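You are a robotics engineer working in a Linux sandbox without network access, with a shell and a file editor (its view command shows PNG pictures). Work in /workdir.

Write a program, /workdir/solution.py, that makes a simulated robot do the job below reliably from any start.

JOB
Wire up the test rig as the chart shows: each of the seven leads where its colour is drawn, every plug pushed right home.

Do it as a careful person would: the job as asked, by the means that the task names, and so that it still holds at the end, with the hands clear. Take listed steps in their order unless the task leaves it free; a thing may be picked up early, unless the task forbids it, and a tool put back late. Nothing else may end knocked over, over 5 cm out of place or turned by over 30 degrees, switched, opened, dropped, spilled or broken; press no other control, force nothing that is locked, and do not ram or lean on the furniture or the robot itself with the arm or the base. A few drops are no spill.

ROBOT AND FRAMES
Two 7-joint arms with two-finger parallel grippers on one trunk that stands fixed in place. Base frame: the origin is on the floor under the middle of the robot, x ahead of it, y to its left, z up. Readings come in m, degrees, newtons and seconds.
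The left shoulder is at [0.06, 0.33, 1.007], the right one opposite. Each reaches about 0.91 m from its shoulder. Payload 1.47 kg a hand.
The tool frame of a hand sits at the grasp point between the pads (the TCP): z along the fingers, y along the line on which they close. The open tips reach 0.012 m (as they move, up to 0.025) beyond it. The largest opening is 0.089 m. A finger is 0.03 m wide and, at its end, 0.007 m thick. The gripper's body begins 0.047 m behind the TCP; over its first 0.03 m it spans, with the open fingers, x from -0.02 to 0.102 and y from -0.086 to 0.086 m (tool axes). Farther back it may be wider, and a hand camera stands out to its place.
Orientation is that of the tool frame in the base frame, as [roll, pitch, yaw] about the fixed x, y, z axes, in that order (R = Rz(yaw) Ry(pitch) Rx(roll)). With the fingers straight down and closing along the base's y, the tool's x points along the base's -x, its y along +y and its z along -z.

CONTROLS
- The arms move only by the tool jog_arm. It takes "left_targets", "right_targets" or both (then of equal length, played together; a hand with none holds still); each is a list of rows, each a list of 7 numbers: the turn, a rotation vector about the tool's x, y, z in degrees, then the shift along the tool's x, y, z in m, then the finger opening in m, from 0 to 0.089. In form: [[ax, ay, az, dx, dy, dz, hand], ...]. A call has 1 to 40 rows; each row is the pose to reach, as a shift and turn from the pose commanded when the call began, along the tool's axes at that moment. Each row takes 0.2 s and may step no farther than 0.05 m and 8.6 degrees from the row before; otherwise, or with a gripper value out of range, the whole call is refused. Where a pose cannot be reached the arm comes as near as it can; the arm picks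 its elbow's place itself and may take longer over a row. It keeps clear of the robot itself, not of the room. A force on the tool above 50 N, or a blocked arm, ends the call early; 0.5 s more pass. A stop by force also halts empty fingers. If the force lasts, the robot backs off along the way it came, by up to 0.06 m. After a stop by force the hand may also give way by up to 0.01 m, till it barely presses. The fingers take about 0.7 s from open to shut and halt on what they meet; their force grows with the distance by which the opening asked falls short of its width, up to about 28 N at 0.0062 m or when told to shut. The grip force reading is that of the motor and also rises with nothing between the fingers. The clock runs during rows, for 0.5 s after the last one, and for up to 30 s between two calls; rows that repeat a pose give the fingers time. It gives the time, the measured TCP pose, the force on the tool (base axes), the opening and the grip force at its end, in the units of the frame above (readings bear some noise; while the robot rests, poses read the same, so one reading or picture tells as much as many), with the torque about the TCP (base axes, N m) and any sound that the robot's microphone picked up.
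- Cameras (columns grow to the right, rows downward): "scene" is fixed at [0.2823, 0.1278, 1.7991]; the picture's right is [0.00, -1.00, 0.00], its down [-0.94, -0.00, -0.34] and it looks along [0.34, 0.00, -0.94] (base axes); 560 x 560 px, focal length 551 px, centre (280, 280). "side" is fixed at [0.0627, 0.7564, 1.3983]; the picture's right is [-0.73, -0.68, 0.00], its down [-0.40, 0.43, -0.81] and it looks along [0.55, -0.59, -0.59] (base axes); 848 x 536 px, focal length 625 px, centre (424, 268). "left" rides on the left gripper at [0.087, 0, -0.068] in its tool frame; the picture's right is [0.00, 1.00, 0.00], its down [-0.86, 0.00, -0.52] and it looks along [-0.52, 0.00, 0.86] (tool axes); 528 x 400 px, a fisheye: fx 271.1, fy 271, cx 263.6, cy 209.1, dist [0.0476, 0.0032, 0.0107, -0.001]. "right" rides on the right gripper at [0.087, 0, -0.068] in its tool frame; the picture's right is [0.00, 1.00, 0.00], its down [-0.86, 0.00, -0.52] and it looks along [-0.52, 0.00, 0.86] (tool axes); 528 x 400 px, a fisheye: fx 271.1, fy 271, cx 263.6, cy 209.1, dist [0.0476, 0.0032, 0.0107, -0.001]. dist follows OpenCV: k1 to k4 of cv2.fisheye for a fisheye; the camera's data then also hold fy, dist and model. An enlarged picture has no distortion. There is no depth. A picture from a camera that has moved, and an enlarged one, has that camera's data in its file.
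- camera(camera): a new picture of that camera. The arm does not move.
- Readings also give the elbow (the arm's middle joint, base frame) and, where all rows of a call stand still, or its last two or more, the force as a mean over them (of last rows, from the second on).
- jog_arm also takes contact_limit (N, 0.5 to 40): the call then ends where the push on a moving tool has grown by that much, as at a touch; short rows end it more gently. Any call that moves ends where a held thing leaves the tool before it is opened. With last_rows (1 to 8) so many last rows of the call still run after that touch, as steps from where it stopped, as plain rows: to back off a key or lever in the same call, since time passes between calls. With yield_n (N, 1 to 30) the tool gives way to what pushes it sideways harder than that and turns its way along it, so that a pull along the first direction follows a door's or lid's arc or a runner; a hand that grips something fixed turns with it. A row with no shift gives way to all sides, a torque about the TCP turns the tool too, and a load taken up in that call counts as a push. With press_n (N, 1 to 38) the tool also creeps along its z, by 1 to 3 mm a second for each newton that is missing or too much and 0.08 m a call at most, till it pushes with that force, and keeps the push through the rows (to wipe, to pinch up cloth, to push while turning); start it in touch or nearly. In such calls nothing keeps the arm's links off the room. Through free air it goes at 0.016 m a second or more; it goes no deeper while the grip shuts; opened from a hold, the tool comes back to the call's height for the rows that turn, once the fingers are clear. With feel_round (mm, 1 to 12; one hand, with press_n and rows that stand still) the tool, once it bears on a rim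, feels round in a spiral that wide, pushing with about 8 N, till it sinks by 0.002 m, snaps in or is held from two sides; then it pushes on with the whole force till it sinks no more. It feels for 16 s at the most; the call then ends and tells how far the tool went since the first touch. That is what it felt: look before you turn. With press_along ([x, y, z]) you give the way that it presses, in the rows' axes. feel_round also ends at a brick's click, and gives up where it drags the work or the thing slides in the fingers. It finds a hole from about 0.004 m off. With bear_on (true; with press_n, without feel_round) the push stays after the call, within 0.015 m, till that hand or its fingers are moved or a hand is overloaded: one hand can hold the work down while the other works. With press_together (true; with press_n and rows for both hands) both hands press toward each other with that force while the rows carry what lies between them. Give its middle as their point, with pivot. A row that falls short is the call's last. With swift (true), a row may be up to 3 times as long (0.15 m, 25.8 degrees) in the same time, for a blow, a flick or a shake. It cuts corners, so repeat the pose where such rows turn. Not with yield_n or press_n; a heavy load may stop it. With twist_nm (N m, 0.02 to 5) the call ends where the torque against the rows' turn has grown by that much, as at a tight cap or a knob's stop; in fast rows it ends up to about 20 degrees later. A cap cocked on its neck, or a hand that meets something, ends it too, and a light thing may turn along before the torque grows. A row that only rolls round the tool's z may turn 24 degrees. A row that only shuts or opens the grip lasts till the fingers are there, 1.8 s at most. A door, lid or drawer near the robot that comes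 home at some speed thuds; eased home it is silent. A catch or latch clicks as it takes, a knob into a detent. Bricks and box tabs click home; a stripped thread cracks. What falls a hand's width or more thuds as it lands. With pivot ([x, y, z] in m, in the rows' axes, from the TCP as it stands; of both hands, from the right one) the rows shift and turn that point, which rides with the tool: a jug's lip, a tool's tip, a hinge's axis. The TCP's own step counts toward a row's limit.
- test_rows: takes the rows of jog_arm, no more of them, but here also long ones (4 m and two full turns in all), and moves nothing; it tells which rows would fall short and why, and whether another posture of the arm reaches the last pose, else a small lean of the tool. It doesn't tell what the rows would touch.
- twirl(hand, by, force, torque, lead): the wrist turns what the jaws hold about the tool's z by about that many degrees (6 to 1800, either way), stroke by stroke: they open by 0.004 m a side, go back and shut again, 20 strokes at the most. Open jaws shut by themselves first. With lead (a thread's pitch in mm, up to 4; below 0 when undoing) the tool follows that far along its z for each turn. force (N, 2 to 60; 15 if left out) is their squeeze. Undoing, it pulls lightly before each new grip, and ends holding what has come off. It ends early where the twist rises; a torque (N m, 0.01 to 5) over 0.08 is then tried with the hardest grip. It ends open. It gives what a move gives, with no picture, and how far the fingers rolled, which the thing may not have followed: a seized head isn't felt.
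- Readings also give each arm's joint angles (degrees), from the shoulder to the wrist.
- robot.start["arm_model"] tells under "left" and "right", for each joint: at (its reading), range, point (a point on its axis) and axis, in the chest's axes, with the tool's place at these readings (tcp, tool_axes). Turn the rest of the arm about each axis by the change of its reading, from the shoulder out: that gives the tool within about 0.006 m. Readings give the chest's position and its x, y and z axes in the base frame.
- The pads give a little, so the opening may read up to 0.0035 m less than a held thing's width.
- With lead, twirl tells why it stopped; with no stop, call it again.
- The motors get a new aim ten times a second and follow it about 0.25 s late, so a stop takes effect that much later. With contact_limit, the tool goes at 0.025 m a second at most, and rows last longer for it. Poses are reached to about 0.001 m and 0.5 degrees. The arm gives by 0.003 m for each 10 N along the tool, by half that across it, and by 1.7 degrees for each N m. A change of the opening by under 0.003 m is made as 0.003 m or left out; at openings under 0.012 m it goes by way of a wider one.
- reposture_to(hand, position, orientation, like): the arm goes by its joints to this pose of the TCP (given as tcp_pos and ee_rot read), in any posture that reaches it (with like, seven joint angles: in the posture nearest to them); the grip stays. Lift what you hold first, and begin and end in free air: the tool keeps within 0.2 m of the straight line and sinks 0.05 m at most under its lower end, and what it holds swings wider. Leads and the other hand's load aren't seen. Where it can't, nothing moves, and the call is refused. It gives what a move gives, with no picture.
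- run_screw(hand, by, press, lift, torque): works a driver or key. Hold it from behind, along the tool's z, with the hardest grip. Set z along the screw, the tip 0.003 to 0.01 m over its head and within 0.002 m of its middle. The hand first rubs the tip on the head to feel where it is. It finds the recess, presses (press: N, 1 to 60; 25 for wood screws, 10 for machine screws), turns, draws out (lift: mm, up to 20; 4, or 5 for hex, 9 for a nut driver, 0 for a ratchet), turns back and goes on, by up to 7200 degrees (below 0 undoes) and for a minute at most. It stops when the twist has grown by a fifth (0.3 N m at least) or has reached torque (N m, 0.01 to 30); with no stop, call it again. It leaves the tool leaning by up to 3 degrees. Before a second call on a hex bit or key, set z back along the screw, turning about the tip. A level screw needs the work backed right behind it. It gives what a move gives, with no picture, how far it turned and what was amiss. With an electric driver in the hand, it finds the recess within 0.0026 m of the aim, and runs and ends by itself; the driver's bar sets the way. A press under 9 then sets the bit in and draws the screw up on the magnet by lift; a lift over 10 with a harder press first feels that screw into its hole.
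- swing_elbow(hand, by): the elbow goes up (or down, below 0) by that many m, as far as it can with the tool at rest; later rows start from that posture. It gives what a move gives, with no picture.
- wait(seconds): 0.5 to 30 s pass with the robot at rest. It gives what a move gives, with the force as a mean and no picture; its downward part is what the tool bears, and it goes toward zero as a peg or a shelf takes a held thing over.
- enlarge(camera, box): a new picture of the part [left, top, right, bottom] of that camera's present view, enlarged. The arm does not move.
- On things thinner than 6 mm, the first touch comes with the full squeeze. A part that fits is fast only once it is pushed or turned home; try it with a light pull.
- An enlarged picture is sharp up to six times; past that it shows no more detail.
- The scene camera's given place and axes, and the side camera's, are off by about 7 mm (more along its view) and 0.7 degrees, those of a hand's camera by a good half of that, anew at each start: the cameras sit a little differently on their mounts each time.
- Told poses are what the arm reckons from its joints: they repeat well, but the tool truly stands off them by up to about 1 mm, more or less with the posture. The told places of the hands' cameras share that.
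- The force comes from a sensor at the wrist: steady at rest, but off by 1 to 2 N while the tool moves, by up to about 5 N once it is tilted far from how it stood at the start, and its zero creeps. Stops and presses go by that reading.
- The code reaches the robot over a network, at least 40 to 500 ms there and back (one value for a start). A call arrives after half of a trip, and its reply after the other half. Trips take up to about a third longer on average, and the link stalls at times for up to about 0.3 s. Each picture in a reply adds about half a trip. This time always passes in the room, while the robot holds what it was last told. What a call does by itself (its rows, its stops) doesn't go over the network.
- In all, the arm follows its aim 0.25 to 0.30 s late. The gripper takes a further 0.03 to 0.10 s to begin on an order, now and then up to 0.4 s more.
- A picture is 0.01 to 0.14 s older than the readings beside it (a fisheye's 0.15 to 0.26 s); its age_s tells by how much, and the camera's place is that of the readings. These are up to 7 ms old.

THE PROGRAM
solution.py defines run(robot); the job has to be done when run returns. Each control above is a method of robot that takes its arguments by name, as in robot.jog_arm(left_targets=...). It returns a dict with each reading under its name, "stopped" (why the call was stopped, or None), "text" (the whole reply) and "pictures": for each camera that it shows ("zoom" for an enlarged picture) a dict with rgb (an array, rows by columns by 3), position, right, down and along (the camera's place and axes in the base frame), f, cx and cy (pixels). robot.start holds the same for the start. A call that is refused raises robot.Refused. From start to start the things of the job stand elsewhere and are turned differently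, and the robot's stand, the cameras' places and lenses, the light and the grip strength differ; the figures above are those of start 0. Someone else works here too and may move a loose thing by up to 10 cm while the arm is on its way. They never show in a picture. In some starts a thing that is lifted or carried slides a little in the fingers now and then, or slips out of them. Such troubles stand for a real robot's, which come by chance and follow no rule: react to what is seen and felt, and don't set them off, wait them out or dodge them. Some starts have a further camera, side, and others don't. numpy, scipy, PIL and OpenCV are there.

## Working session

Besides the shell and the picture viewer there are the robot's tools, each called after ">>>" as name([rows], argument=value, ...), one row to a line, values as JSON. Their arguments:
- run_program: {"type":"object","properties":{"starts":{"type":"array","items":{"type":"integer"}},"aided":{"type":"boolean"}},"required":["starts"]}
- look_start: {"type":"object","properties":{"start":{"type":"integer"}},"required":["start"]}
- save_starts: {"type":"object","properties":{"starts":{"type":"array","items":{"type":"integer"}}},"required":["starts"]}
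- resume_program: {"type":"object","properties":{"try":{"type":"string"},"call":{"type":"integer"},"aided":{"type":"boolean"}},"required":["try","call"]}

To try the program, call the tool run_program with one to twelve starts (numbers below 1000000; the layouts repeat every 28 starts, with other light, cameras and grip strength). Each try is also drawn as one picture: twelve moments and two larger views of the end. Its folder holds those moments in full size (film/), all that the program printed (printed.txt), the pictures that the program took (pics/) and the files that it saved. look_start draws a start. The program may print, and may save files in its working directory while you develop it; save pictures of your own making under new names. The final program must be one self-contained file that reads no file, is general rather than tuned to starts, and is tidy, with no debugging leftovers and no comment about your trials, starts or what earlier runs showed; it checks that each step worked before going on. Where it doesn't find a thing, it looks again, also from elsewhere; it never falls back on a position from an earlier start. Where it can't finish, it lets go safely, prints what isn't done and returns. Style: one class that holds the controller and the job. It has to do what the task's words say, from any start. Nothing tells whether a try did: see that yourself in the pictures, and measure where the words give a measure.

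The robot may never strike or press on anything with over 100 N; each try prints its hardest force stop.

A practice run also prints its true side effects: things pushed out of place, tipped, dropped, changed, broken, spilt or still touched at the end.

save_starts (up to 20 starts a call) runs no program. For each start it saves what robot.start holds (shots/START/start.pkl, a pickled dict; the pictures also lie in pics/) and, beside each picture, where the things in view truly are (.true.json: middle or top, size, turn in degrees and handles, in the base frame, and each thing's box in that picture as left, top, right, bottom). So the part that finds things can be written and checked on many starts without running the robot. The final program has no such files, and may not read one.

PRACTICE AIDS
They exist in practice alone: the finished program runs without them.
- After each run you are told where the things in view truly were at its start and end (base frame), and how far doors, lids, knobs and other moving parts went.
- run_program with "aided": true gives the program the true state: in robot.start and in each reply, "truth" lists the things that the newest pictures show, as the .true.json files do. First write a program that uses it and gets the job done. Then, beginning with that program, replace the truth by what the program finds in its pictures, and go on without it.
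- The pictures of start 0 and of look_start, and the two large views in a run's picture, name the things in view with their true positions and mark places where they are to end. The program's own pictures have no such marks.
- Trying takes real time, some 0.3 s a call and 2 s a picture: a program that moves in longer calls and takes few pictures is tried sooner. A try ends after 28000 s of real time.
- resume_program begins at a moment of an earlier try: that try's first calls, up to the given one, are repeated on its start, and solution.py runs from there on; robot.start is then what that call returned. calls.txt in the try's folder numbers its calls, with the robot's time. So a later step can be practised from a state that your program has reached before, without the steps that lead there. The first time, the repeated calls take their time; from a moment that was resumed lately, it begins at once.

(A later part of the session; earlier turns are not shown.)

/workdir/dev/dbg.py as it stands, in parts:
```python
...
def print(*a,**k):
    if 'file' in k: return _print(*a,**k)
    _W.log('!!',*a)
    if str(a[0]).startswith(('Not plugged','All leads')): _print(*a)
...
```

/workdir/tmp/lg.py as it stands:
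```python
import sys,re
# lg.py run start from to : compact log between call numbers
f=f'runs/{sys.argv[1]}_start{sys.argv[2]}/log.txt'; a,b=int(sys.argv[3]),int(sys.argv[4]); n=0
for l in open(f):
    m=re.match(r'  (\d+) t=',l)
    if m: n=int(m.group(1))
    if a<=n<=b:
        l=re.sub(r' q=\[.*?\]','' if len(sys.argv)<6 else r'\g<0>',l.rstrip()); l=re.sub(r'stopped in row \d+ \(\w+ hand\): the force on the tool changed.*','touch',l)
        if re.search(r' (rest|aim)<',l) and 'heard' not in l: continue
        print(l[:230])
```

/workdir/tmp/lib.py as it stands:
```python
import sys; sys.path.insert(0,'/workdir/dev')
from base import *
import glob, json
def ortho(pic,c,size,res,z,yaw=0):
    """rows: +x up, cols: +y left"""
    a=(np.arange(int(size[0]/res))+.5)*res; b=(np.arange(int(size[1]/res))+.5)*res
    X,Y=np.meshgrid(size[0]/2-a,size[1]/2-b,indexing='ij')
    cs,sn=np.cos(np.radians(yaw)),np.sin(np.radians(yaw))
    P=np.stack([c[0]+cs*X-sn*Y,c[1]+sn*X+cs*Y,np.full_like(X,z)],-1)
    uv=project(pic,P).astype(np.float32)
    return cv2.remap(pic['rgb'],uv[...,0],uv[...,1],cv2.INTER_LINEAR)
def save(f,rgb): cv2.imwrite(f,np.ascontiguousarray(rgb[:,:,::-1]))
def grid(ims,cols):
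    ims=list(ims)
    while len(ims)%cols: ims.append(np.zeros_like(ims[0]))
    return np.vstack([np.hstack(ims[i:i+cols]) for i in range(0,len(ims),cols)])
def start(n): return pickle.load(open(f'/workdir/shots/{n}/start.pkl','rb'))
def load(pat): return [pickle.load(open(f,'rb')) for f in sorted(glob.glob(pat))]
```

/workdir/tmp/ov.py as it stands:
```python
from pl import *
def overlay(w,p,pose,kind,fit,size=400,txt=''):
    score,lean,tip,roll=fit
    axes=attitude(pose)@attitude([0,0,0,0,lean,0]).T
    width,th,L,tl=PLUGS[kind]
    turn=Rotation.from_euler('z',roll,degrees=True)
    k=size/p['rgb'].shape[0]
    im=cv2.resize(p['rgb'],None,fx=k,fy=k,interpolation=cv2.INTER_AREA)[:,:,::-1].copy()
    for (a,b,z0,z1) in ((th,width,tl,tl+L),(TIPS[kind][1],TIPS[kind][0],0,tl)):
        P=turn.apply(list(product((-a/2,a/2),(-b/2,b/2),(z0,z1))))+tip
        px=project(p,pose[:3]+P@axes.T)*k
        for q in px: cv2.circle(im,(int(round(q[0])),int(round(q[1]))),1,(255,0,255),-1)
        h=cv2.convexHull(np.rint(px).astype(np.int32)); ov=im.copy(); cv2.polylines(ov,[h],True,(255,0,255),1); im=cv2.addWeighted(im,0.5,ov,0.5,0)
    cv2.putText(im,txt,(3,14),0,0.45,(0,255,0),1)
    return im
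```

```bash
cd /workdir && python tmp/lg.py 037 20 522 590 | cut -c1-210 | head -50; python tmp/lg.py 037 21 84 150 | cut -c1-200 | head -40; grep -h "no way there" runs/037_start*/log.txt | cut -c1-260
```

```text
  522 t=923 deliver<take l [45.4 -111.3 202.2 | 0 24.1 0] F=[0.9, -0.4, -0.3] gap=18.9
== grey hub 12V call 522 real 2045
  cannot follow [ -0.14   0.29   0.3  -90.     0.     0.  ] (row 2: joint 6, 7 at its end (1 is at the shoulder); short by 0.022 m
  cannot follow [ 0.05 -0.11  0.3   0.12  0.    0.  ] (row 2: joint 5, 6 at its end (1 is at the shoulder); short by 0.006 m
  cannot follow [ 0.05 -0.11  0.3   0.12  0.    0.  ] (row 2: joint 5, 6 at its end (1 is at the shoulder); short by 0.018 m
  cannot follow [ 0.05 -0.11  0.3   0.12  0.    0.  ] (row 3: joint 6 at its end (1 is at the shoulder); short by 0.005 m an
  cannot follow [ 0.05 -0.11  0.3   0.12  0.    0.  ] (row 2: joint 6 at its end (1 is at the shoulder); short by 0.015 m an
  cannot follow [ 0.05 -0.11  0.3   0.12  0.    0.  ] (row 2: joint 6 at its end (1 is at the shoulder); short by 0.031 m an
  cannot follow [ 0.05 -0.11  0.3   0.12  0.    0.  ] (row 3: joint 6 at its end (1 is at the shoulder); short by 0.01 m and
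  cannot follow [ 0.05 -0.11  0.3   0.12  0.    0.  ] (row 2: joint 6 at its end (1 is at the shoulder); short by 0.012 m an
  cannot follow [ 0.05 -0.11  0.3   0.12  0.    0.  ] (row 1: joint 6 at its end (1 is at the shoulder); short by 0.018 m an
  cannot follow [ 0.05 -0.11  0.3   0.12  0.    0.  ] (row 3: joint 6 at its end (1 is at the shoulder); short by 0.006 m an
  cannot follow [ 0.05 -0.11  0.3   0.12  0.    0.  ] (row 2: joint 6 at its end (1 is at the shoulder); short by 0.018 m an
  cannot follow [ 0.05 -0.11  0.3   0.12  0.    0.  ] (row 2: joint 6 at its end (1 is at the shoulder); short by 0.079 m an
  cannot follow [ 0.05 -0.11  0.3   0.12  0.    0.  ] (row 3: joint 6 at its end (1 is at the shoulder); short by 0.012 m an
  cannot follow [ 0.05 -0.11  0.3   0.12  0.    0.  ] (row 2: joint 6 at its end (1 is at the shoulder); short by 0.011 m an
  cannot follow [ 0.05 -0.11  0.3   0.12  0.    0.  ] (row 2: joint 6 at its end (1 is at the shoulder); short by 0.023 m an
  cannot follow [ 0.05 -0.11  0.3   0.12  0.    0.  ] (row 3: joint 5, 6 at its end (1 is at the shoulder); short by 0.008 m
  cannot follow [ 0.05 -0.11  0.3   0.12  0.    0.  ] (row 2: joint 5, 6 at its end (1 is at the shoulder); short by 0.014 m
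  cannot follow [ 0.05 -0.11  0.3   0.12  0.    0.  ] (row 2: joint 6 at its end (1 is at the shoulder); short by 0.026 m an
  cannot follow [ 0.05 -0.11  0.3   0.12  0.    0.  ] (row 3: joint 6 at its end (1 is at the shoulder); short by 0.01 m and
  pic 58 find_plugs
  detect (-79,34,10 270 bar 0.72) (-79,-1,10 90 bar 0.72)
  pic 59 look_closely
  detect
  pic 60 look_closely
  detect (-61,71,0 8 bar 0.51) (-74,51,10 272 bar 0.51) (-74,-28,10 88 bar 0.45)
  pic 61 find_plugs
  detect (-81,46,10 270 bar 0.90) (-81,-58,10 90 bar 0.87) (42,4,10 50 bar 0.87) (-81,-23,10 90 bar 0.72) (-81,9,10 90 bar 0.71)
  pic 62 look_closely
  detect
  pic 63 look_closely
  detect (-74,3,10 272 bar 0.57) (-74,-47,10 88 bar 0.57)
  pic 64 look_closely
  detect (41,7,10 64 bar 0.94) (8,70,10 180 bar 0.59) (57,36,10 236 bar 0.52) (-24,70,10 0 bar 0.48)
>> take barrel [41.  7. 10.] 64
   no way
>> shift barrel [41.  7. 10.] 64
   no way
>> nudge barrel [41.  7. 10.] 64
   no way
>> lay_anew supply 12V
  565 t=981 lay_anew<lay_anew l [46.9 -23.0 227.2 | -0 24.6 -0] F=[1.3, -0.6, -0.1] gap=22.3
  566 t=984 lay_anew<lay_anew l [111.9 -22.5 105.7 | 0 60.6 -0] F=[0.7, -0.3, 3.0] gap=21.1
  567 t=986 fingers<lay_anew l [111.9 -22.3 104.6 | -0 60.6 -0] F=[1.2, -0.4, 2.5] gap=12.1
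  568 t=988 lay_anew<lay_anew l [111.6 -23.1 131.4 | 0 59.8 -0] F=[1.5, -0.8, -1.2] gap=12.1 heard: pop
  569 t=1004 lay_anew<lay_anew l [63.7 -24.3 500.4 | 0 59.8 0] F=[1.6, -0.7, -0.8] gap=2.8
  570 t=1017 lay_anew<lay_anew l [-19.1 265.0 500.8 | 0 30.2 -0] F=[1.0, -0.8, -0.5] gap=2.8
  571 t=1020 lay_anew<lay_anew l [-20.9 265.9 279.7 | -0 30.0 0] F=[1.2, -0.7, -0.3] gap=2.5
  572 t=1023 gauge<deliver l [23.0 99.4 214.8 | -12 54.7 -0] F=[1.4, -0.9, -0.1] gap=2.5
  84 t=120 deliver<take l [45.7 46.8 227.8 | 0 24.0 0] F=[0.2, 0.5, 0.3] gap=18.9
== red meter A call 84 real 407
  cannot follow [ -0.24   0.39   0.3  -90.     0.     0.  ] (row 2: joint 6, 7 at its end (1 is at the shoulder); short by 0.05 m
  cannot follow [0.05 0.05 0.3  0.16 0.   0.  ] (row 2: joint 6 at its end (1 is at the shoulder); short by 0.007 m an
  cannot follow [0.05 0.05 0.3  0.16 0.   0.  ] (row 1: the arm is stretched; short by 0.048 m and 11.0 degrees; anoth
  cannot follow [0.05 0.05 0.3  0.16 0.   0.  ] (row 3: joint 6 at its end (1 is at the shoulder); short by 0.008 m an
  cannot follow [0.05 0.05 0.3  0.16 0.   0.  ] (row 2: joint 6 at its end (1 is at the shoulder); short by 0.033 m an
  cannot follow [0.05 0.05 0.3  0.16 0.   0.  ] (row 1: the arm is stretched; short by 0.017 m and 9.0 degrees; anothe
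  cannot follow [0.05 0.05 0.3  0.16 0.   0.  ] (row 3: the arm is stretched; short by 0.023 m and 17.0 degrees; anoth
  cannot follow [0.05 0.05 0.3  0.16 0.   0.  ] (row 1: the arm is stretched; short by 0.017 m and 0.0 degrees; anothe
  cannot follow [0.05 0.05 0.3  0.16 0.   0.  ] (row 1: the arm is stretched; short by 0.063 m and 13.0 degrees; anoth
  cannot follow [0.05 0.05 0.3  0.16 0.   0.  ] (row 3: the arm is stretched; short by 0.013 m and 23.0 degrees; anoth
  cannot follow [0.05 0.05 0.3  0.16 0.   0.  ] (row 2: the arm is stretched; short by 0.054 m and 22.0 degrees; anoth
  cannot follow [0.05 0.05 0.3  0.16 0.   0.  ] (row 1: the arm is stretched; short by 0.037 m and 12.0 degrees; anoth
  cannot follow [0.05 0.05 0.3  0.16 0.   0.  ] (row 3: the arm is stretched; short by 0.028 m and 20.0 degrees; anoth
  cannot follow [0.05 0.05 0.3  0.16 0.   0.  ] (row 2: joint 6 at its end (1 is at the shoulder); short by 0.03 m and
  cannot follow [0.05 0.05 0.3  0.16 0.   0.  ] (row 1: joint 6 at its end (1 is at the shoulder); short by 0.032 m an
  cannot follow [0.05 0.05 0.3  0.16 0.   0.  ] (row 3: joint 6 at its end (1 is at the shoulder); short by 0.021 m an
  cannot follow [0.05 0.05 0.3  0.16 0.   0.  ] (row 2: joint 6 at its end (1 is at the shoulder); short by 0.036 m an
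  cannot follow [0.05 0.05 0.3  0.16 0.   0.  ] (row 1: joint 6 at its end (1 is at the shoulder); short by 0.007 m an
  cannot follow [0.05 0.05 0.3  0.16 0.   0.  ] (row 3: joint 6 at its end (1 is at the shoulder); short by 0.027 m an
  pic 16 find_plugs
  detect (-53,136,0 340 ban 0.99) (107,82,0 0 ban 0.67) (82,85,0 350 ban 0.55) (-16,122,0 160 ban 0.54) (143,85,0 190 ban 0.54)
  pic 17 look_closely
  detect (-54,138,0 336 ban 1.22) (-1,116,0 160 ban 0.58)
>> take banana [-54. 138.   0.] 336
  113 t=140 reach_for<take l [-42.6 132.5 24.4 | -24 -30.1 0] F=[0.1, -0.1, 0.0] gap=22.4
  114 t=143 touch_down<reach_for l [-42.1 132.4 1.5 | -24 -30.1 0] F=[0.1, -0.1, 0.2] gap=22.4 touch
  115 t=144 fingers<take l [-39.1 131.6 10.4 | -24 -29.8 -0] F=[0.3, -0.4, 17.1] gap=2.4
!! red to meter A: the fingers do not hold the plug alone
  116 t=146 fingers<let_go l [-39.0 131.4 11.1 | -24 -29.9 -0] F=[0.0, -0.2, -0.1] gap=19.6
  117 t=147 let_go<fill l [-42.8 132.2 51.5 | -24 -29.8 -0] F=[-0.2, -0.3, 0.0] gap=19.6
  pic 18 find_plugs
  detect (-56,142,0 330 ban 0.92) (10,116,0 340 ban 0.54) (108,85,0 0 ban 0.53) (142,87,0 190 ban 0.51) (83,88,0 350 ban 0.46)
  pic 19 look_closely
  detect (-59,141,0 336 ban 0.65) (8,117,0 164 ban 0.57) (-29,129,0 152 ban 0.49)
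  pic 20 look_closely
  detect (-57,140,0 336 ban 0.72) (61,98,0 160 ban 0.56) (-5,119,0 348 ban 0.55) (26,112,0 336 ban 0.53) (84,89,0 160 ban 0.46)
  pic 21 look_closely
  detect (125,29,71 172 ban 0.58) (140,40,90 208 ban 0.57) (157,89,0 188 ban 0.55) (43,105,0 340 ban 0.55) (115,86,0 172 ban 0.54)
  REFUSED reposture_to ['rest', 'work_on'] it found no way there; nothing moved
!! yellow to jig +: it found no way there; nothing moved
  REFUSED reposture_to ['rest', 'work_on'] it found no way there; nothing moved
!! black to supply -: it found no way there; nothing moved
```

```bash
cd /workdir && cat tmp/g1.py; cat tmp/pl.py; ls runs/037_start*/*gauge.arg | wc -l; grep -h "held.*true" runs/037_start*/log.txt | awk '{print}' | python -c "
import sys,re,numpy as np
R=[]
for l in sys.stdin:
    m=re.search(r'held (\d+) lean (\d+)/(\d+).*tilt (\d+) vs (\d+) err \[(.*)\]',l); e=list(map(float,m.group(6).split())); R.append([int(m.group(1)),int(m.group(2))-int(m.group(3)),int(m.group(4))-int(m.group(5)),*e])
R=np.array(R); print(len(R)); print(np.percentile(R,[1,5,25,50,75,95,99],axis=0).round(1))"
```

```text
import sys,time
from ov import *
from multiprocessing import Pool
def one(f):
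    w,p=loadp(f); pose,gap,kind,rolls,*re=pickle.load(open(f[:-3]+"arg","rb")); reach=re[0] if re else 0.028+PLUGS[kind][3]
    t=time.time(); fit=w.fit_held(p,pose,gap,p["job"][0],kind,rolls,reach); t=time.time()-t
    tr=[x for x in truths(w,p) if np.linalg.norm(x[1]-pose[:3])<0.04]
    sc,lean,tip,roll=fit; axes=attitude(pose)@attitude([0,0,0,0,lean,0]).T
    c=pose[:3]+axes@(tip+[0,0,(PLUGS[kind][2]+PLUGS[kind][3])/2])
    txt=f"{f[9:-10]} {p['job'][0][:3]} s{sc*1e3:.0f} l{lean} tip {tip[0]*1e3:.1f} {tip[2]*1e3:.1f} r{roll:.0f}"
    bad=False
    if tr:
        e=(c-tr[0][1])*1e3; txt+=f" | tilt {tr[0][3]} err {e[0]:.1f} {e[1]:.1f} {e[2]:.1f}"; bad=abs(abs(lean-pose[4])-tr[0][3])>3 or max(abs(e[[0,2]]))>2.5
    return txt+(' BAD' if bad else ''),overlay(w,p,pose,kind,fit,300,txt[:30]),bad,t
if __name__=='__main__':
    fs=sorted(sum((glob.glob(a) for a in sys.argv[1:]),[]))
    with Pool(2) as P: R=P.map(one,fs)
    for r in R: print(r[0])
    print('bad',sum(r[2] for r in R),'of',len(R),'time',np.mean([r[3] for r in R]))
    ims=[r[1] for r in R if r[2]][:15]
    if ims:
        while len(ims)%5: ims.append(ims[0]*0)
        cv2.imwrite('/workdir/tmp/m.png',np.vstack([np.hstack(ims[i:i+5]) for i in range(0,len(ims),5)]))
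import sys; sys.path.insert(0,'/workdir/dev'); sys.path.insert(0,'/workdir/tmp')
import pickle,glob,cv2,numpy as np
import main as W
from main import *
from lib import save,grid,start
class Fake:
    def __init__(s,n=0): s.start=start(n)
    class Refused(Exception): pass
_w=None
def loadp(f):
    global _w
    d=pickle.load(open(f,'rb')); d['rgb']=cv2.imdecode(d['png'],1)
    if _w is None: _w=Wiring(Fake())
    w=_w; w.origin,w.axes=d['origin'],d['rig_axes']; w.mount[d['hand']]=d['mount']; w.filled=d['filled']; w.table=d.get('table')
    return w,w.placed(d)
def view(a):
    """x up, y left"""
    return np.ascontiguousarray(a[::-1,::-1])
def truths(w,d):
    out=[]
    for t in d.get('truth') or []:
        if 'plug' in t['name']:
            out.append((t['name'].split()[0],(np.array(t['centre'])-w.origin)@w.axes,t['yaw']+90,t['tilt'],t['size']))
    return out
205
153
[[  9.  -16.  -32.   -3.1  -1.2  -2.6]
 [ 14.6 -10.   -2.   -1.9  -0.6  -1.4]
 [ 23.    0.    0.   -0.7  -0.2  -0.1]
 [ 32.    0.    0.    0.    0.2   0.8]
 [ 36.    0.    1.    0.5   0.7   1.4]
 [ 41.    6.    2.    1.7   1.4   2.3]
 [ 47.   20.    4.9   2.5   1.8   4.1]]
```

```bash
cd /workdir && cp dev/main.py dev/main_v6.py && sed -n 1,420p dev/main.py
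```

```text
"""Wires up the test rig: each plug is found, gripped at a slant and pushed home in its socket.

Everything is planned in the rig's frame: its origin lies on the table under the jig's + socket,
x points away from the robot, y to its left and z up. A pose of a hand is [x, y, z, yaw, lean,
roll] in m and degrees. Its point is the toe, the corner of the fingertips on the camera's side.
At yaw 0 the camera is on the side away from the robot, and a positive lean tips the fingers away
from the robot. A lying plug has the yaw of the hand that grips it with the camera over its cable.
"""
from collections import Counter
from functools import lru_cache
from itertools import product

import cv2
import numpy as np
from scipy import ndimage
from scipy.optimize import least_squares
from scipy.spatial.transform import Rotation

# The chart: each lead's colour and its sockets.
LEADS = {
    "red": ("supply +", "meter A"),
    "black": ("supply -", "jig -"),
    "yellow": ("jig +", "meter COM"),
    "grey": ("supply 12V", "hub 12V"),
    "white": ("jig DATA", "hub 1"),
    "green": ("purple phone", "hub 2"),
    "blue": ("pink phone", "hub 3"),
}
COLOURS = {socket: colour for colour, sockets in LEADS.items() for socket in sockets}
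# What each hand fills. A cable arches away from the robot, so a socket comes after those behind it.
ORDER = {
    "left": ("supply +", "meter A", "supply -", "jig -", "supply 12V", "jig +", "meter COM", "hub 12V"),
    "right": ("jig DATA", "hub 1", "hub 2", "purple phone", "hub 3", "pink phone"),
}
# Faces that carry sockets: x from, x to, y from, y to, height, colour.
FACES = {
    "jig": (-0.072, 0.030, -0.069, 0.065, 0.037, (95, 98, 108)),
    "hub": (-0.050, 0.010, -0.249, -0.102, 0.0355, (165, 168, 176)),
    "supply": (0.083, 0.212, -0.045, 0.065, 0.0708, (190, 187, 175)),
    "meter": (0.083, 0.212, -0.136, -0.054, 0.0448, (195, 105, 35)),
    "pink": (0.107, 0.116, -0.221, -0.156, 0.1495, (200, 130, 150)),
    "purple": (0.180, 0.189, -0.241, -0.176, 0.1497, (100, 65, 150)),
}
# Sockets: face, x, y, kind of plug.
SOCKETS = {
    "jig -": ("jig", 0.0, 0.0432, "banana"),
    "jig +": ("jig", 0.0, 0.0, "banana"),
    "jig DATA": ("jig", 0.0, -0.0442, "C"),
    "hub 12V": ("hub", -0.0238, -0.1224, "barrel"),
    "hub 1": ("hub", -0.0238, -0.1586, "A"),
    "hub 2": ("hub", -0.0238, -0.1936, "A"),
    "hub 3": ("hub", -0.0238, -0.2288, "A"),
    "supply +": ("supply", 0.1005, 0.0463, "banana"),
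    "supply -": ("supply", 0.1005, 0.0111, "banana"),
    "supply 12V": ("supply", 0.1005, -0.0240, "barrel"),
    "meter A": ("meter", 0.1005, -0.0752, "banana"),
    "meter COM": ("meter", 0.1005, -0.1134, "banana"),
    "pink phone": ("pink", 0.1116, -0.1885, "C"),
    "purple phone": ("purple", 0.1848, -0.2085, "C"),
}
RED_RINGS = ("jig +", "supply +", "meter A")
# The table, and the rest of the rig (board, circuit, knobs, phone stands), as x, x, y, y, height.
TABLE = (-0.149, 0.5, -0.9, 0.408, 0.0)
FITTINGS = [
    (-0.083, 0.218, -0.258, 0.071, 0.010),
    (-0.064, -0.030, -0.058, 0.056, 0.042),
    (0.135, 0.167, -0.030, 0.052, 0.090),
    (0.135, 0.165, -0.110, -0.080, 0.060),
    (0.097, 0.126, -0.228, -0.149, 0.052),
    (0.170, 0.199, -0.248, -0.169, 0.052),
]
# The room that belongs to the neighbouring work places.
NEIGHBOURS = [
    (-0.11, 0.5, -0.9, -0.607, 0.05),
    (0.13, 0.5, -0.9, -0.607, 0.28),
    (-0.02, 0.5, 0.42, 0.7, 0.04),
]
# Plugs as they lie: width, height and length of the body, and length of the metal tip.
PLUGS = {
    "banana": (0.012, 0.012, 0.032, 0.016),
    "barrel": (0.012, 0.012, 0.028, 0.010),
    "A": (0.017, 0.009, 0.027, 0.008),
    "C": (0.013, 0.008, 0.024, 0.006),
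    "A on edge": (0.009, 0.017, 0.027, 0.008),
    "C on edge": (0.008, 0.013, 0.024, 0.006),
}
# The width and height of their metal tips.
TIPS = {"banana": (0.004, 0.004), "barrel": (0.0055, 0.0055), "A": (0.012, 0.0045), "C": (0.0083, 0.0026)}
# Colours against the table's, as logarithms of red over green and of blue over green.
TINTS = {"red": (1.12, 0.0), "yellow": (0.12, -1.21), "green": (-0.84, -0.49), "blue": (-0.57, 0.75)}
SIDE = {"left": 1, "right": -1}
OTHER = {"left": "right", "right": "left"}
TABLE_HEIGHT = 0.75
MIDDLE = -0.095  # of the rig, in y
CELL = 0.002
OPEN = 0.089
SLANTS = (30, 22, 15)  # of the fingers from upright, when they grip a lying plug to push it in
TOE = np.array([0.015, 0.0, 0.025])  # in the tool frame
CAMERA = np.array([0.087, 0.0, -0.068])
CAMERA_AXES = np.array([[0.0, 1.0, 0.0], [-0.856, 0.0, -0.517], [-0.517, 0.0, 0.856]])
UP = np.array([0.0, 0.0, 1.0])


def heading(yaw):
    """Where the tip of a lying plug points, and the direction across it."""
    cos, sin = np.cos(np.radians(yaw)), np.sin(np.radians(yaw))
    return np.array([-cos, -sin, 0.0]), np.array([-sin, cos, 0.0])


def attitude(pose):
    turn = Rotation.from_euler("ZXY", [pose[3], pose[5], -pose[4]], degrees=True)
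    return turn.as_matrix() * [1, -1, -1]


def raised(pose, by):
    return pose + np.array([0, 0, by, 0, 0, 0])


def wrapped(angle):
    return (angle + 180) % 360 - 180


def mesh(x0, x1, y0, y1, step):
    xs = x0 + step * np.arange(round((x1 - x0) / step) + 1)
    ys = y0 + step * np.arange(round((y1 - y0) / step) + 1)
    return np.meshgrid(xs, ys, indexing="ij")


def points(x, y, z):
    return np.stack(np.broadcast_arrays(x, y, z), -1)


def project(picture, where):
    """Pixels at which a picture shows points."""
    seen = (np.asarray(where) - picture["position"]) @ picture["axes"].T
    if picture.get("model") == "fisheye":
        radius = np.maximum(np.hypot(seen[..., 0], seen[..., 1]), 1e-9)
        angle = np.arctan2(radius, seen[..., 2])
        scale = angle * np.polyval([*picture["dist"][::-1], 1], angle ** 2) / radius
    else:
        scale = 1 / np.maximum(seen[..., 2], 1e-6)
    focal = picture["f"], picture.get("fy", picture["f"])
    return seen[..., :2] * scale[..., None] * focal + (picture["cx"], picture["cy"])


def sample(picture, where):
    """A picture's colours at a grid of points; black where it does not show them."""
    pixels = np.clip(project(picture, where), -9, 9999).astype(np.float32)
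    return cv2.remap(picture["rgb"], pixels, None, cv2.INTER_LINEAR).astype(np.float32)


def shades(rgb):
    """Brightness, red over green and blue over green, as logarithms."""
    logs = np.log(rgb + 6)
    return points(logs.mean(-1), logs[..., 0] - logs[..., 1], logs[..., 2] - logs[..., 1])


def ramp(value, low, high):
    return np.clip((value - low) / (high - low), 0, 1)


class Wiring:
    """The controller of both arms, and the job."""

    def __init__(self, robot):
        self.robot = robot
        self.state = dict(robot.start)
        self.lens = {hand: robot.start["pictures"][hand] for hand in SIDE}
        self.joints = {hand: np.array(robot.start["arm_model"][hand]["point"]) for hand in SIDE}
        self.origin, self.axes = np.array([0.55, 0.13, TABLE_HEIGHT]), np.eye(3)
        self.mount = {hand: np.zeros(6) for hand in SIDE}
        self.gap = {hand: OPEN for hand in SIDE}
        self.sockets = {name: np.array([x, y, FACES[face][4]])
                        for name, (face, x, y, _) in SOCKETS.items()}
        self.filled = {}  # socket: the pose in which a hand grips the plug that stands in it
        self.misses = {hand: [np.zeros(2)] for hand in SIDE}  # how far beside its aim each hole was
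        self.snapped = False
        self.table = {}  # the table's shade as each hand's camera sees it
        self.yaw = {hand: -180.0 * side for hand, side in SIDE.items()}
        self.map_room()

    # ---------------------------------------------------------------- the room

    def map_room(self):
        """Height maps of what a plug can lie on, and of what a hand has to stay above."""
        x, y = self.cells = mesh(-0.4, 0.5, -0.9, 0.7, CELL)

        def heights(boxes):
            return np.max([np.where((x >= x0) & (x <= x1) & (y >= y0) & (y <= y1), top, -0.5)
                           for x0, x1, y0, y1, top, *_ in boxes], axis=0)

        self.ground = heights([TABLE, *FITTINGS, *FACES.values()])
        chart = np.where((y > -0.2) & (x > 0.195), np.minimum((x - 0.195) * 1.8, 0.27), -0.5)
        solid = np.max([self.ground, heights(NEIGHBOURS), chart], axis=0)
        self.solid = ndimage.maximum_filter(solid, 3)

    def height(self, table, x, y):
        rows = np.clip(np.rint((x + 0.4) / CELL).astype(int), 0, table.shape[0] - 1)
        columns = np.clip(np.rint((y + 0.9) / CELL).astype(int), 0, table.shape[1] - 1)
        return table[rows, columns]

    def obstacles(self, cables=False):
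        """The height map with the plugs that stand in the rig, and the arches of their cables."""
        x, y = self.cells
        table = self.solid
        for name in self.filled:
            place = self.sockets[name]
            distance = np.hypot(x - place[0], y - place[1])
            above = np.minimum(0.08, 0.11 - distance) if cables else np.where(distance < 0.011, 0.045, -1)
            table = np.maximum(table, place[2] + above)
        return table

    @staticmethod
    def hand_boxes(gap):
        """The hand as boxes along the tool's axes, from its toe; the fingers come first."""
        half = gap / 2
        boxes = np.reshape([(-0.015, 0.015, half, half + 0.007, -0.045, 0.025),
                            (-0.010, 0.010, half + 0.007, half + 0.014, -0.045, 0.017),
                            (-0.010, 0.010, 0.03, 0.053 + 0.75 * half, -0.065, -0.028),
                            (-0.030, 0.030, 0.0, 0.054, -0.100, -0.047),
                            (-0.038, 0.038, 0.0, 0.054, -0.160, -0.100),
                            (-0.058, -0.030, 0.0, 0.020, -0.122, -0.080),
                            (0.074, 0.102, 0.0, 0.014, -0.095, -0.061),
                            (-0.050, 0.050, 0.0, 0.050, -0.290, -0.170)], (-1, 3, 2))
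        return [box * [[1], [side], [1]] - TOE[:, None] for box in boxes for side in (1, -1)]

    @classmethod
    @lru_cache
    def outline(cls, gap, boxes=None, spacing=0.014):
        """Points on the hand, or on its first boxes."""
        cloud = []
        for box in cls.hand_boxes(gap)[:boxes]:
            axes = [np.linspace(a, b, 2 + int(abs(b - a) / spacing)) for a, b in box]
            cloud += [p for p in product(*axes) if any(v in (a[0], a[-1]) for v, a in zip(p, axes))]
        return np.array(cloud)

    def clearance(self, pose, outline, table):
        """How far the hand stays above a height map."""
        x, y, z = (outline @ attitude(pose).T + pose[:3]).T
        return (z - self.height(table, x, y)).min()

    # ---------------------------------------------------------------- moving

    def call(self, name, **arguments):
        reply = getattr(self.robot, name)(**arguments)
        self.state.update(reply)
        self.snapped |= "snap" in reply["text"]
        return reply

    def tool(self, pose):
        """The TCP and the tool's axes in the base frame."""
        axes = self.axes @ attitude(pose)
        return self.origin + self.axes @ pose[:3] - axes @ TOE, axes

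    def pose(self, hand):
        """The pose that a hand reports."""
        axes = Rotation.from_euler("xyz", self.state[hand + "_ee_rot"], degrees=True).as_matrix()
        toe = (np.array(self.state[hand + "_tcp_pos"]) + axes @ TOE - self.origin) @ self.axes
        turn = Rotation.from_matrix(self.axes.T @ axes * [1, -1, -1])
        yaw, roll, pitch = turn.as_euler("ZXY", degrees=True)
        return np.array([*toe, self.yaw[hand] + wrapped(yaw - self.yaw[hand]), -pitch, roll])

    def steps(self, hand, way, step, turn):
        poses = [self.pose(hand)]
        for pose in way:
            change = pose - poses[-1]
            count = max(np.linalg.norm(change[:3]) / step, np.linalg.norm(change[3:]) / turn)
            poses += list(np.linspace(poses[-1], pose, int(np.ceil(count - 1e-6)) + 1)[1:])
        return poses[1:] or poses

    def rows(self, hand, poses, gaps=None):
        place, axes = self.tool(self.pose(hand))
        rows, last = [], np.zeros(3)
        for pose, gap in zip(poses, gaps or [self.gap[hand]] * len(poses)):
            there, turned = self.tool(pose)
            turn = Rotation.from_matrix(axes.T @ turned).as_rotvec(degrees=True)
            if np.linalg.norm(turn - last) > 180:
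                turn = turn - 360 * turn / np.linalg.norm(turn)
            rows.append([float(v) for v in (*turn, *(there - place) @ axes, gap)])
            last = turn
        return {hand + "_targets": rows}

    def move(self, hand, *way, gap=None, step=0.04, **options):
        """Moves through poses; returns why it stopped short, or None."""
        if gap is not None:
            self.gap[hand] = gap
        poses = self.steps(hand, way, step, 7.0)
        while poses:
            part, poses = poses[:39], poses[39:]
            rows = self.rows(hand, part + part[-1:])
            self.yaw[hand] = (self.pose(hand)[3] + part[-1][3]) / 2
            stopped = self.call("jog_arm", **rows, **options)["stopped"]
            self.yaw[hand] = self.pose(hand)[3]
            if stopped:
                return stopped
        return None

    def go(self, hand, *way, **options):
        """A move through free air, which has to arrive."""
        for part in (way, way[-1:]):
            stopped = self.move(hand, *part, **options)
            miss = self.pose(hand) - way[-1]
            if stopped:
                break
            if np.linalg.norm(miss[:3]) < 0.003 and np.linalg.norm(miss[3:]) < 2.5:
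                return
        raise RuntimeError(f"the {hand} hand did not arrive ({stopped or 'out of reach'})")

    def fingers(self, hand, gap):
        """Opens or shuts the fingers where they are; returns the opening reached."""
        self.gap[hand] = gap = min(gap, OPEN)
        self.call("jog_arm", **{hand + "_targets": [[0, 0, 0, 0, 0, 0, gap]] * 2})
        return self.state[hand + "_finger_gap"]

    def in_reach(self, hand, pose, spare=0.025):
        """A quick guess whether the arm is long enough and its wrist turns far enough."""
        shoulder, _, _, elbow, wrist, _, flange = self.joints[hand]
        upper, fore = np.linalg.norm(elbow - shoulder), np.linalg.norm(wrist - elbow)
        offset = np.linalg.norm((flange - wrist)[:2])
        place, axes = self.tool(pose)
        way = place - 0.247 * axes[:, 2] - shoulder - self.state["chest position"]
        along = way @ axes[:, 2]
        span = np.hypot(along, np.linalg.norm(way - along * axes[:, 2]) - offset)
        if not 0.12 < span < upper + fore - spare:
            return False
        swing = np.degrees(np.arccos((fore ** 2 + span ** 2 - upper ** 2) / (2 * fore * span)))
        turn = SIDE[hand] * (pose[3] - np.degrees(np.arctan2(way[1], way[0])))
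        return -185 - 0.7 * swing < turn < 110

    def can_follow(self, hand, way):
        """Asks the robot whether the arm can follow these poses from where it is."""
        poses = self.steps(hand, way, 0.25, 40.0)[:40]
        try:
            reply = self.robot.test_rows(**self.rows(hand, poses))
        except self.robot.Refused:
            return False
        return "fall short" not in reply["text"]

    def route(self, hand, start, end, gap):
        """Poses that lead from one pose to another, within reach and high over what lies between."""
        table, outline = self.obstacles(cables=True), self.outline(gap)
        for lean in (-90, 0, 20, 40):
            tops = [np.array([*pose[:2], 0, pose[3], max(pose[4], lean), pose[5]]) for pose in (start, end)]
            needed = 0.045 - min(self.clearance(pose, outline, table) for pose in np.linspace(*tops, 15))
            tops[0][2], tops[1][2] = max(needed, start[2]), max(needed, end[2])
            if all(self.in_reach(hand, pose, 0.015) for pose in np.linspace(*tops, 5)):
                break
        up, down = (raised(pose, min(top[2] - pose[2], 0.05)) for pose, top in zip((start, end), tops))
        return [up, *tops, down, end]

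    def travel(self, hand, end, gap=OPEN):
        way = self.route(hand, self.pose(hand), end, max(gap, self.gap[hand]))
        if self.pose(hand)[2] < 0.05 and gap != self.gap[hand]:
            self.go(hand, way.pop(0))
        self.go(hand, *way, gap=gap)

    def station(self, ahead, aside, height, yaw, lean):
        """A pose that far ahead of the robot and that far to the left of the rig's middle."""
        return np.array([ahead - self.origin[0], MIDDLE + aside, height, yaw, lean, 0])

    def rest(self, hand):
        """Takes the arm aside, into a posture with the elbow out and far from the joints' ends."""
        side, here = SIDE[hand], self.pose(hand)
        pose = self.station(0.33, 0.47 * side - self.origin[1] - MIDDLE, 0.3, -90 * side, 0)
        if here[2] < 0.28:
            ways = [self.route(hand, here, pose, OPEN)]
            ways += [[here + [ahead, 0, rise, 0, lean, 0], np.array([*here[:2], 0.3, here[3], 0, 0])]
                     for ahead, rise, lean in product((0, 0.04, -0.04), (0.08, 0.03), (0, -20, 20))]
            self.move(hand, *next((way for way in ways if self.can_follow(hand, way)), ways[0]))
        place, axes = self.tool(pose)
        self.call("reposture_to", hand=hand, position=place.tolist(),
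                  orientation=Rotation.from_matrix(axes).as_euler("xyz", degrees=True).tolist(),
                  like=[-60, 30, 60, 120, -50, 60, -50])
        self.yaw[hand] = pose[3]

    def touch_down(self, hand, pose, lowest=-0.003):
        """Lowers the hand over a pose till it meets something; returns how far above it that is."""
        fast = np.arange(self.pose(hand)[2] - pose[2], 0.007, -0.004)[1:]
        heights = [*fast, *np.arange(0.007, lowest, -0.0015), lowest]
        self.move(hand, *[raised(pose, height) for height in heights], contact_limit=3)
        return self.pose(hand)[2] - pose[2]

    # ---------------------------------------------------------------- looking

    def photograph(self, hand, about=None, radius=None):
        """A picture from a hand's camera, enlarged round a point if one is given."""
        if about is None:
            picture = self.call("camera", camera=hand)["pictures"][hand]
        else:
            pose = self.pose(hand)
            lens = dict(self.lens[hand], position=pose[:3] + attitude(pose) @ (CAMERA - TOE),
                        axes=CAMERA_AXES @ attitude(pose).T)
            size = np.array(lens["rgb"].shape[1::-1])
            half = min(lens["f"] * np.arctan(radius / np.linalg.norm(about - lens["position"])),
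                       size[1] / 2)
            middle = np.clip(project(lens, about), half, size - half)
            box = [int(v) for v in (*middle - half, *middle + half)]
            picture = self.call("enlarge", camera=hand, box=box)["pictures"]["zoom"]
        return dict(picture, hand=hand, pose=self.pose(hand), gap=self.state[hand + "_finger_gap"])

    def placed(self, picture, mount=None):
        """A picture with its camera's true place and axes in the rig's frame."""
        mount = self.mount[picture["hand"]] if mount is None else mount
        axes = np.array([picture["right"], picture["down"], picture["along"]])
        position = (picture["position"] + mount[:3] @ axes - self.origin) @ self.axes
        axes = Rotation.from_rotvec(mount[3:]).as_matrix() @ axes @ self.axes
        return dict(picture, position=position, axes=axes)

    def aim(self, hand, target, height, yaws, leans=(18, 8, -4, -16, -28)):
        """Brings the camera that high over a point's level, to see it past the fingers."""
        table, outline = self.obstacles(cables=True), self.outline(OPEN)
        ray = np.array([-np.sin(np.radians(20)), 0, np.cos(np.radians(20))])
        poses = []
        for lean, yaw, more in sorted(product(leans, yaws, (0, 0.05, 0.1)), key=lambda choice: (
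                abs(choice[0] - leans[0]) + abs(choice[1] - yaws[0]) / 5 + 250 * choice[2])):
            pose = np.array([0, 0, 0, yaw, lean, 0.0])
            sight = attitude(pose) @ ray
            pose[:3] = target + sight * (height + more) / sight[2] - attitude(pose) @ (CAMERA - TOE)
            if self.in_reach(hand, pose) and self.clearance(pose, outline, table) > 0.015:
                poses.append(pose)
```

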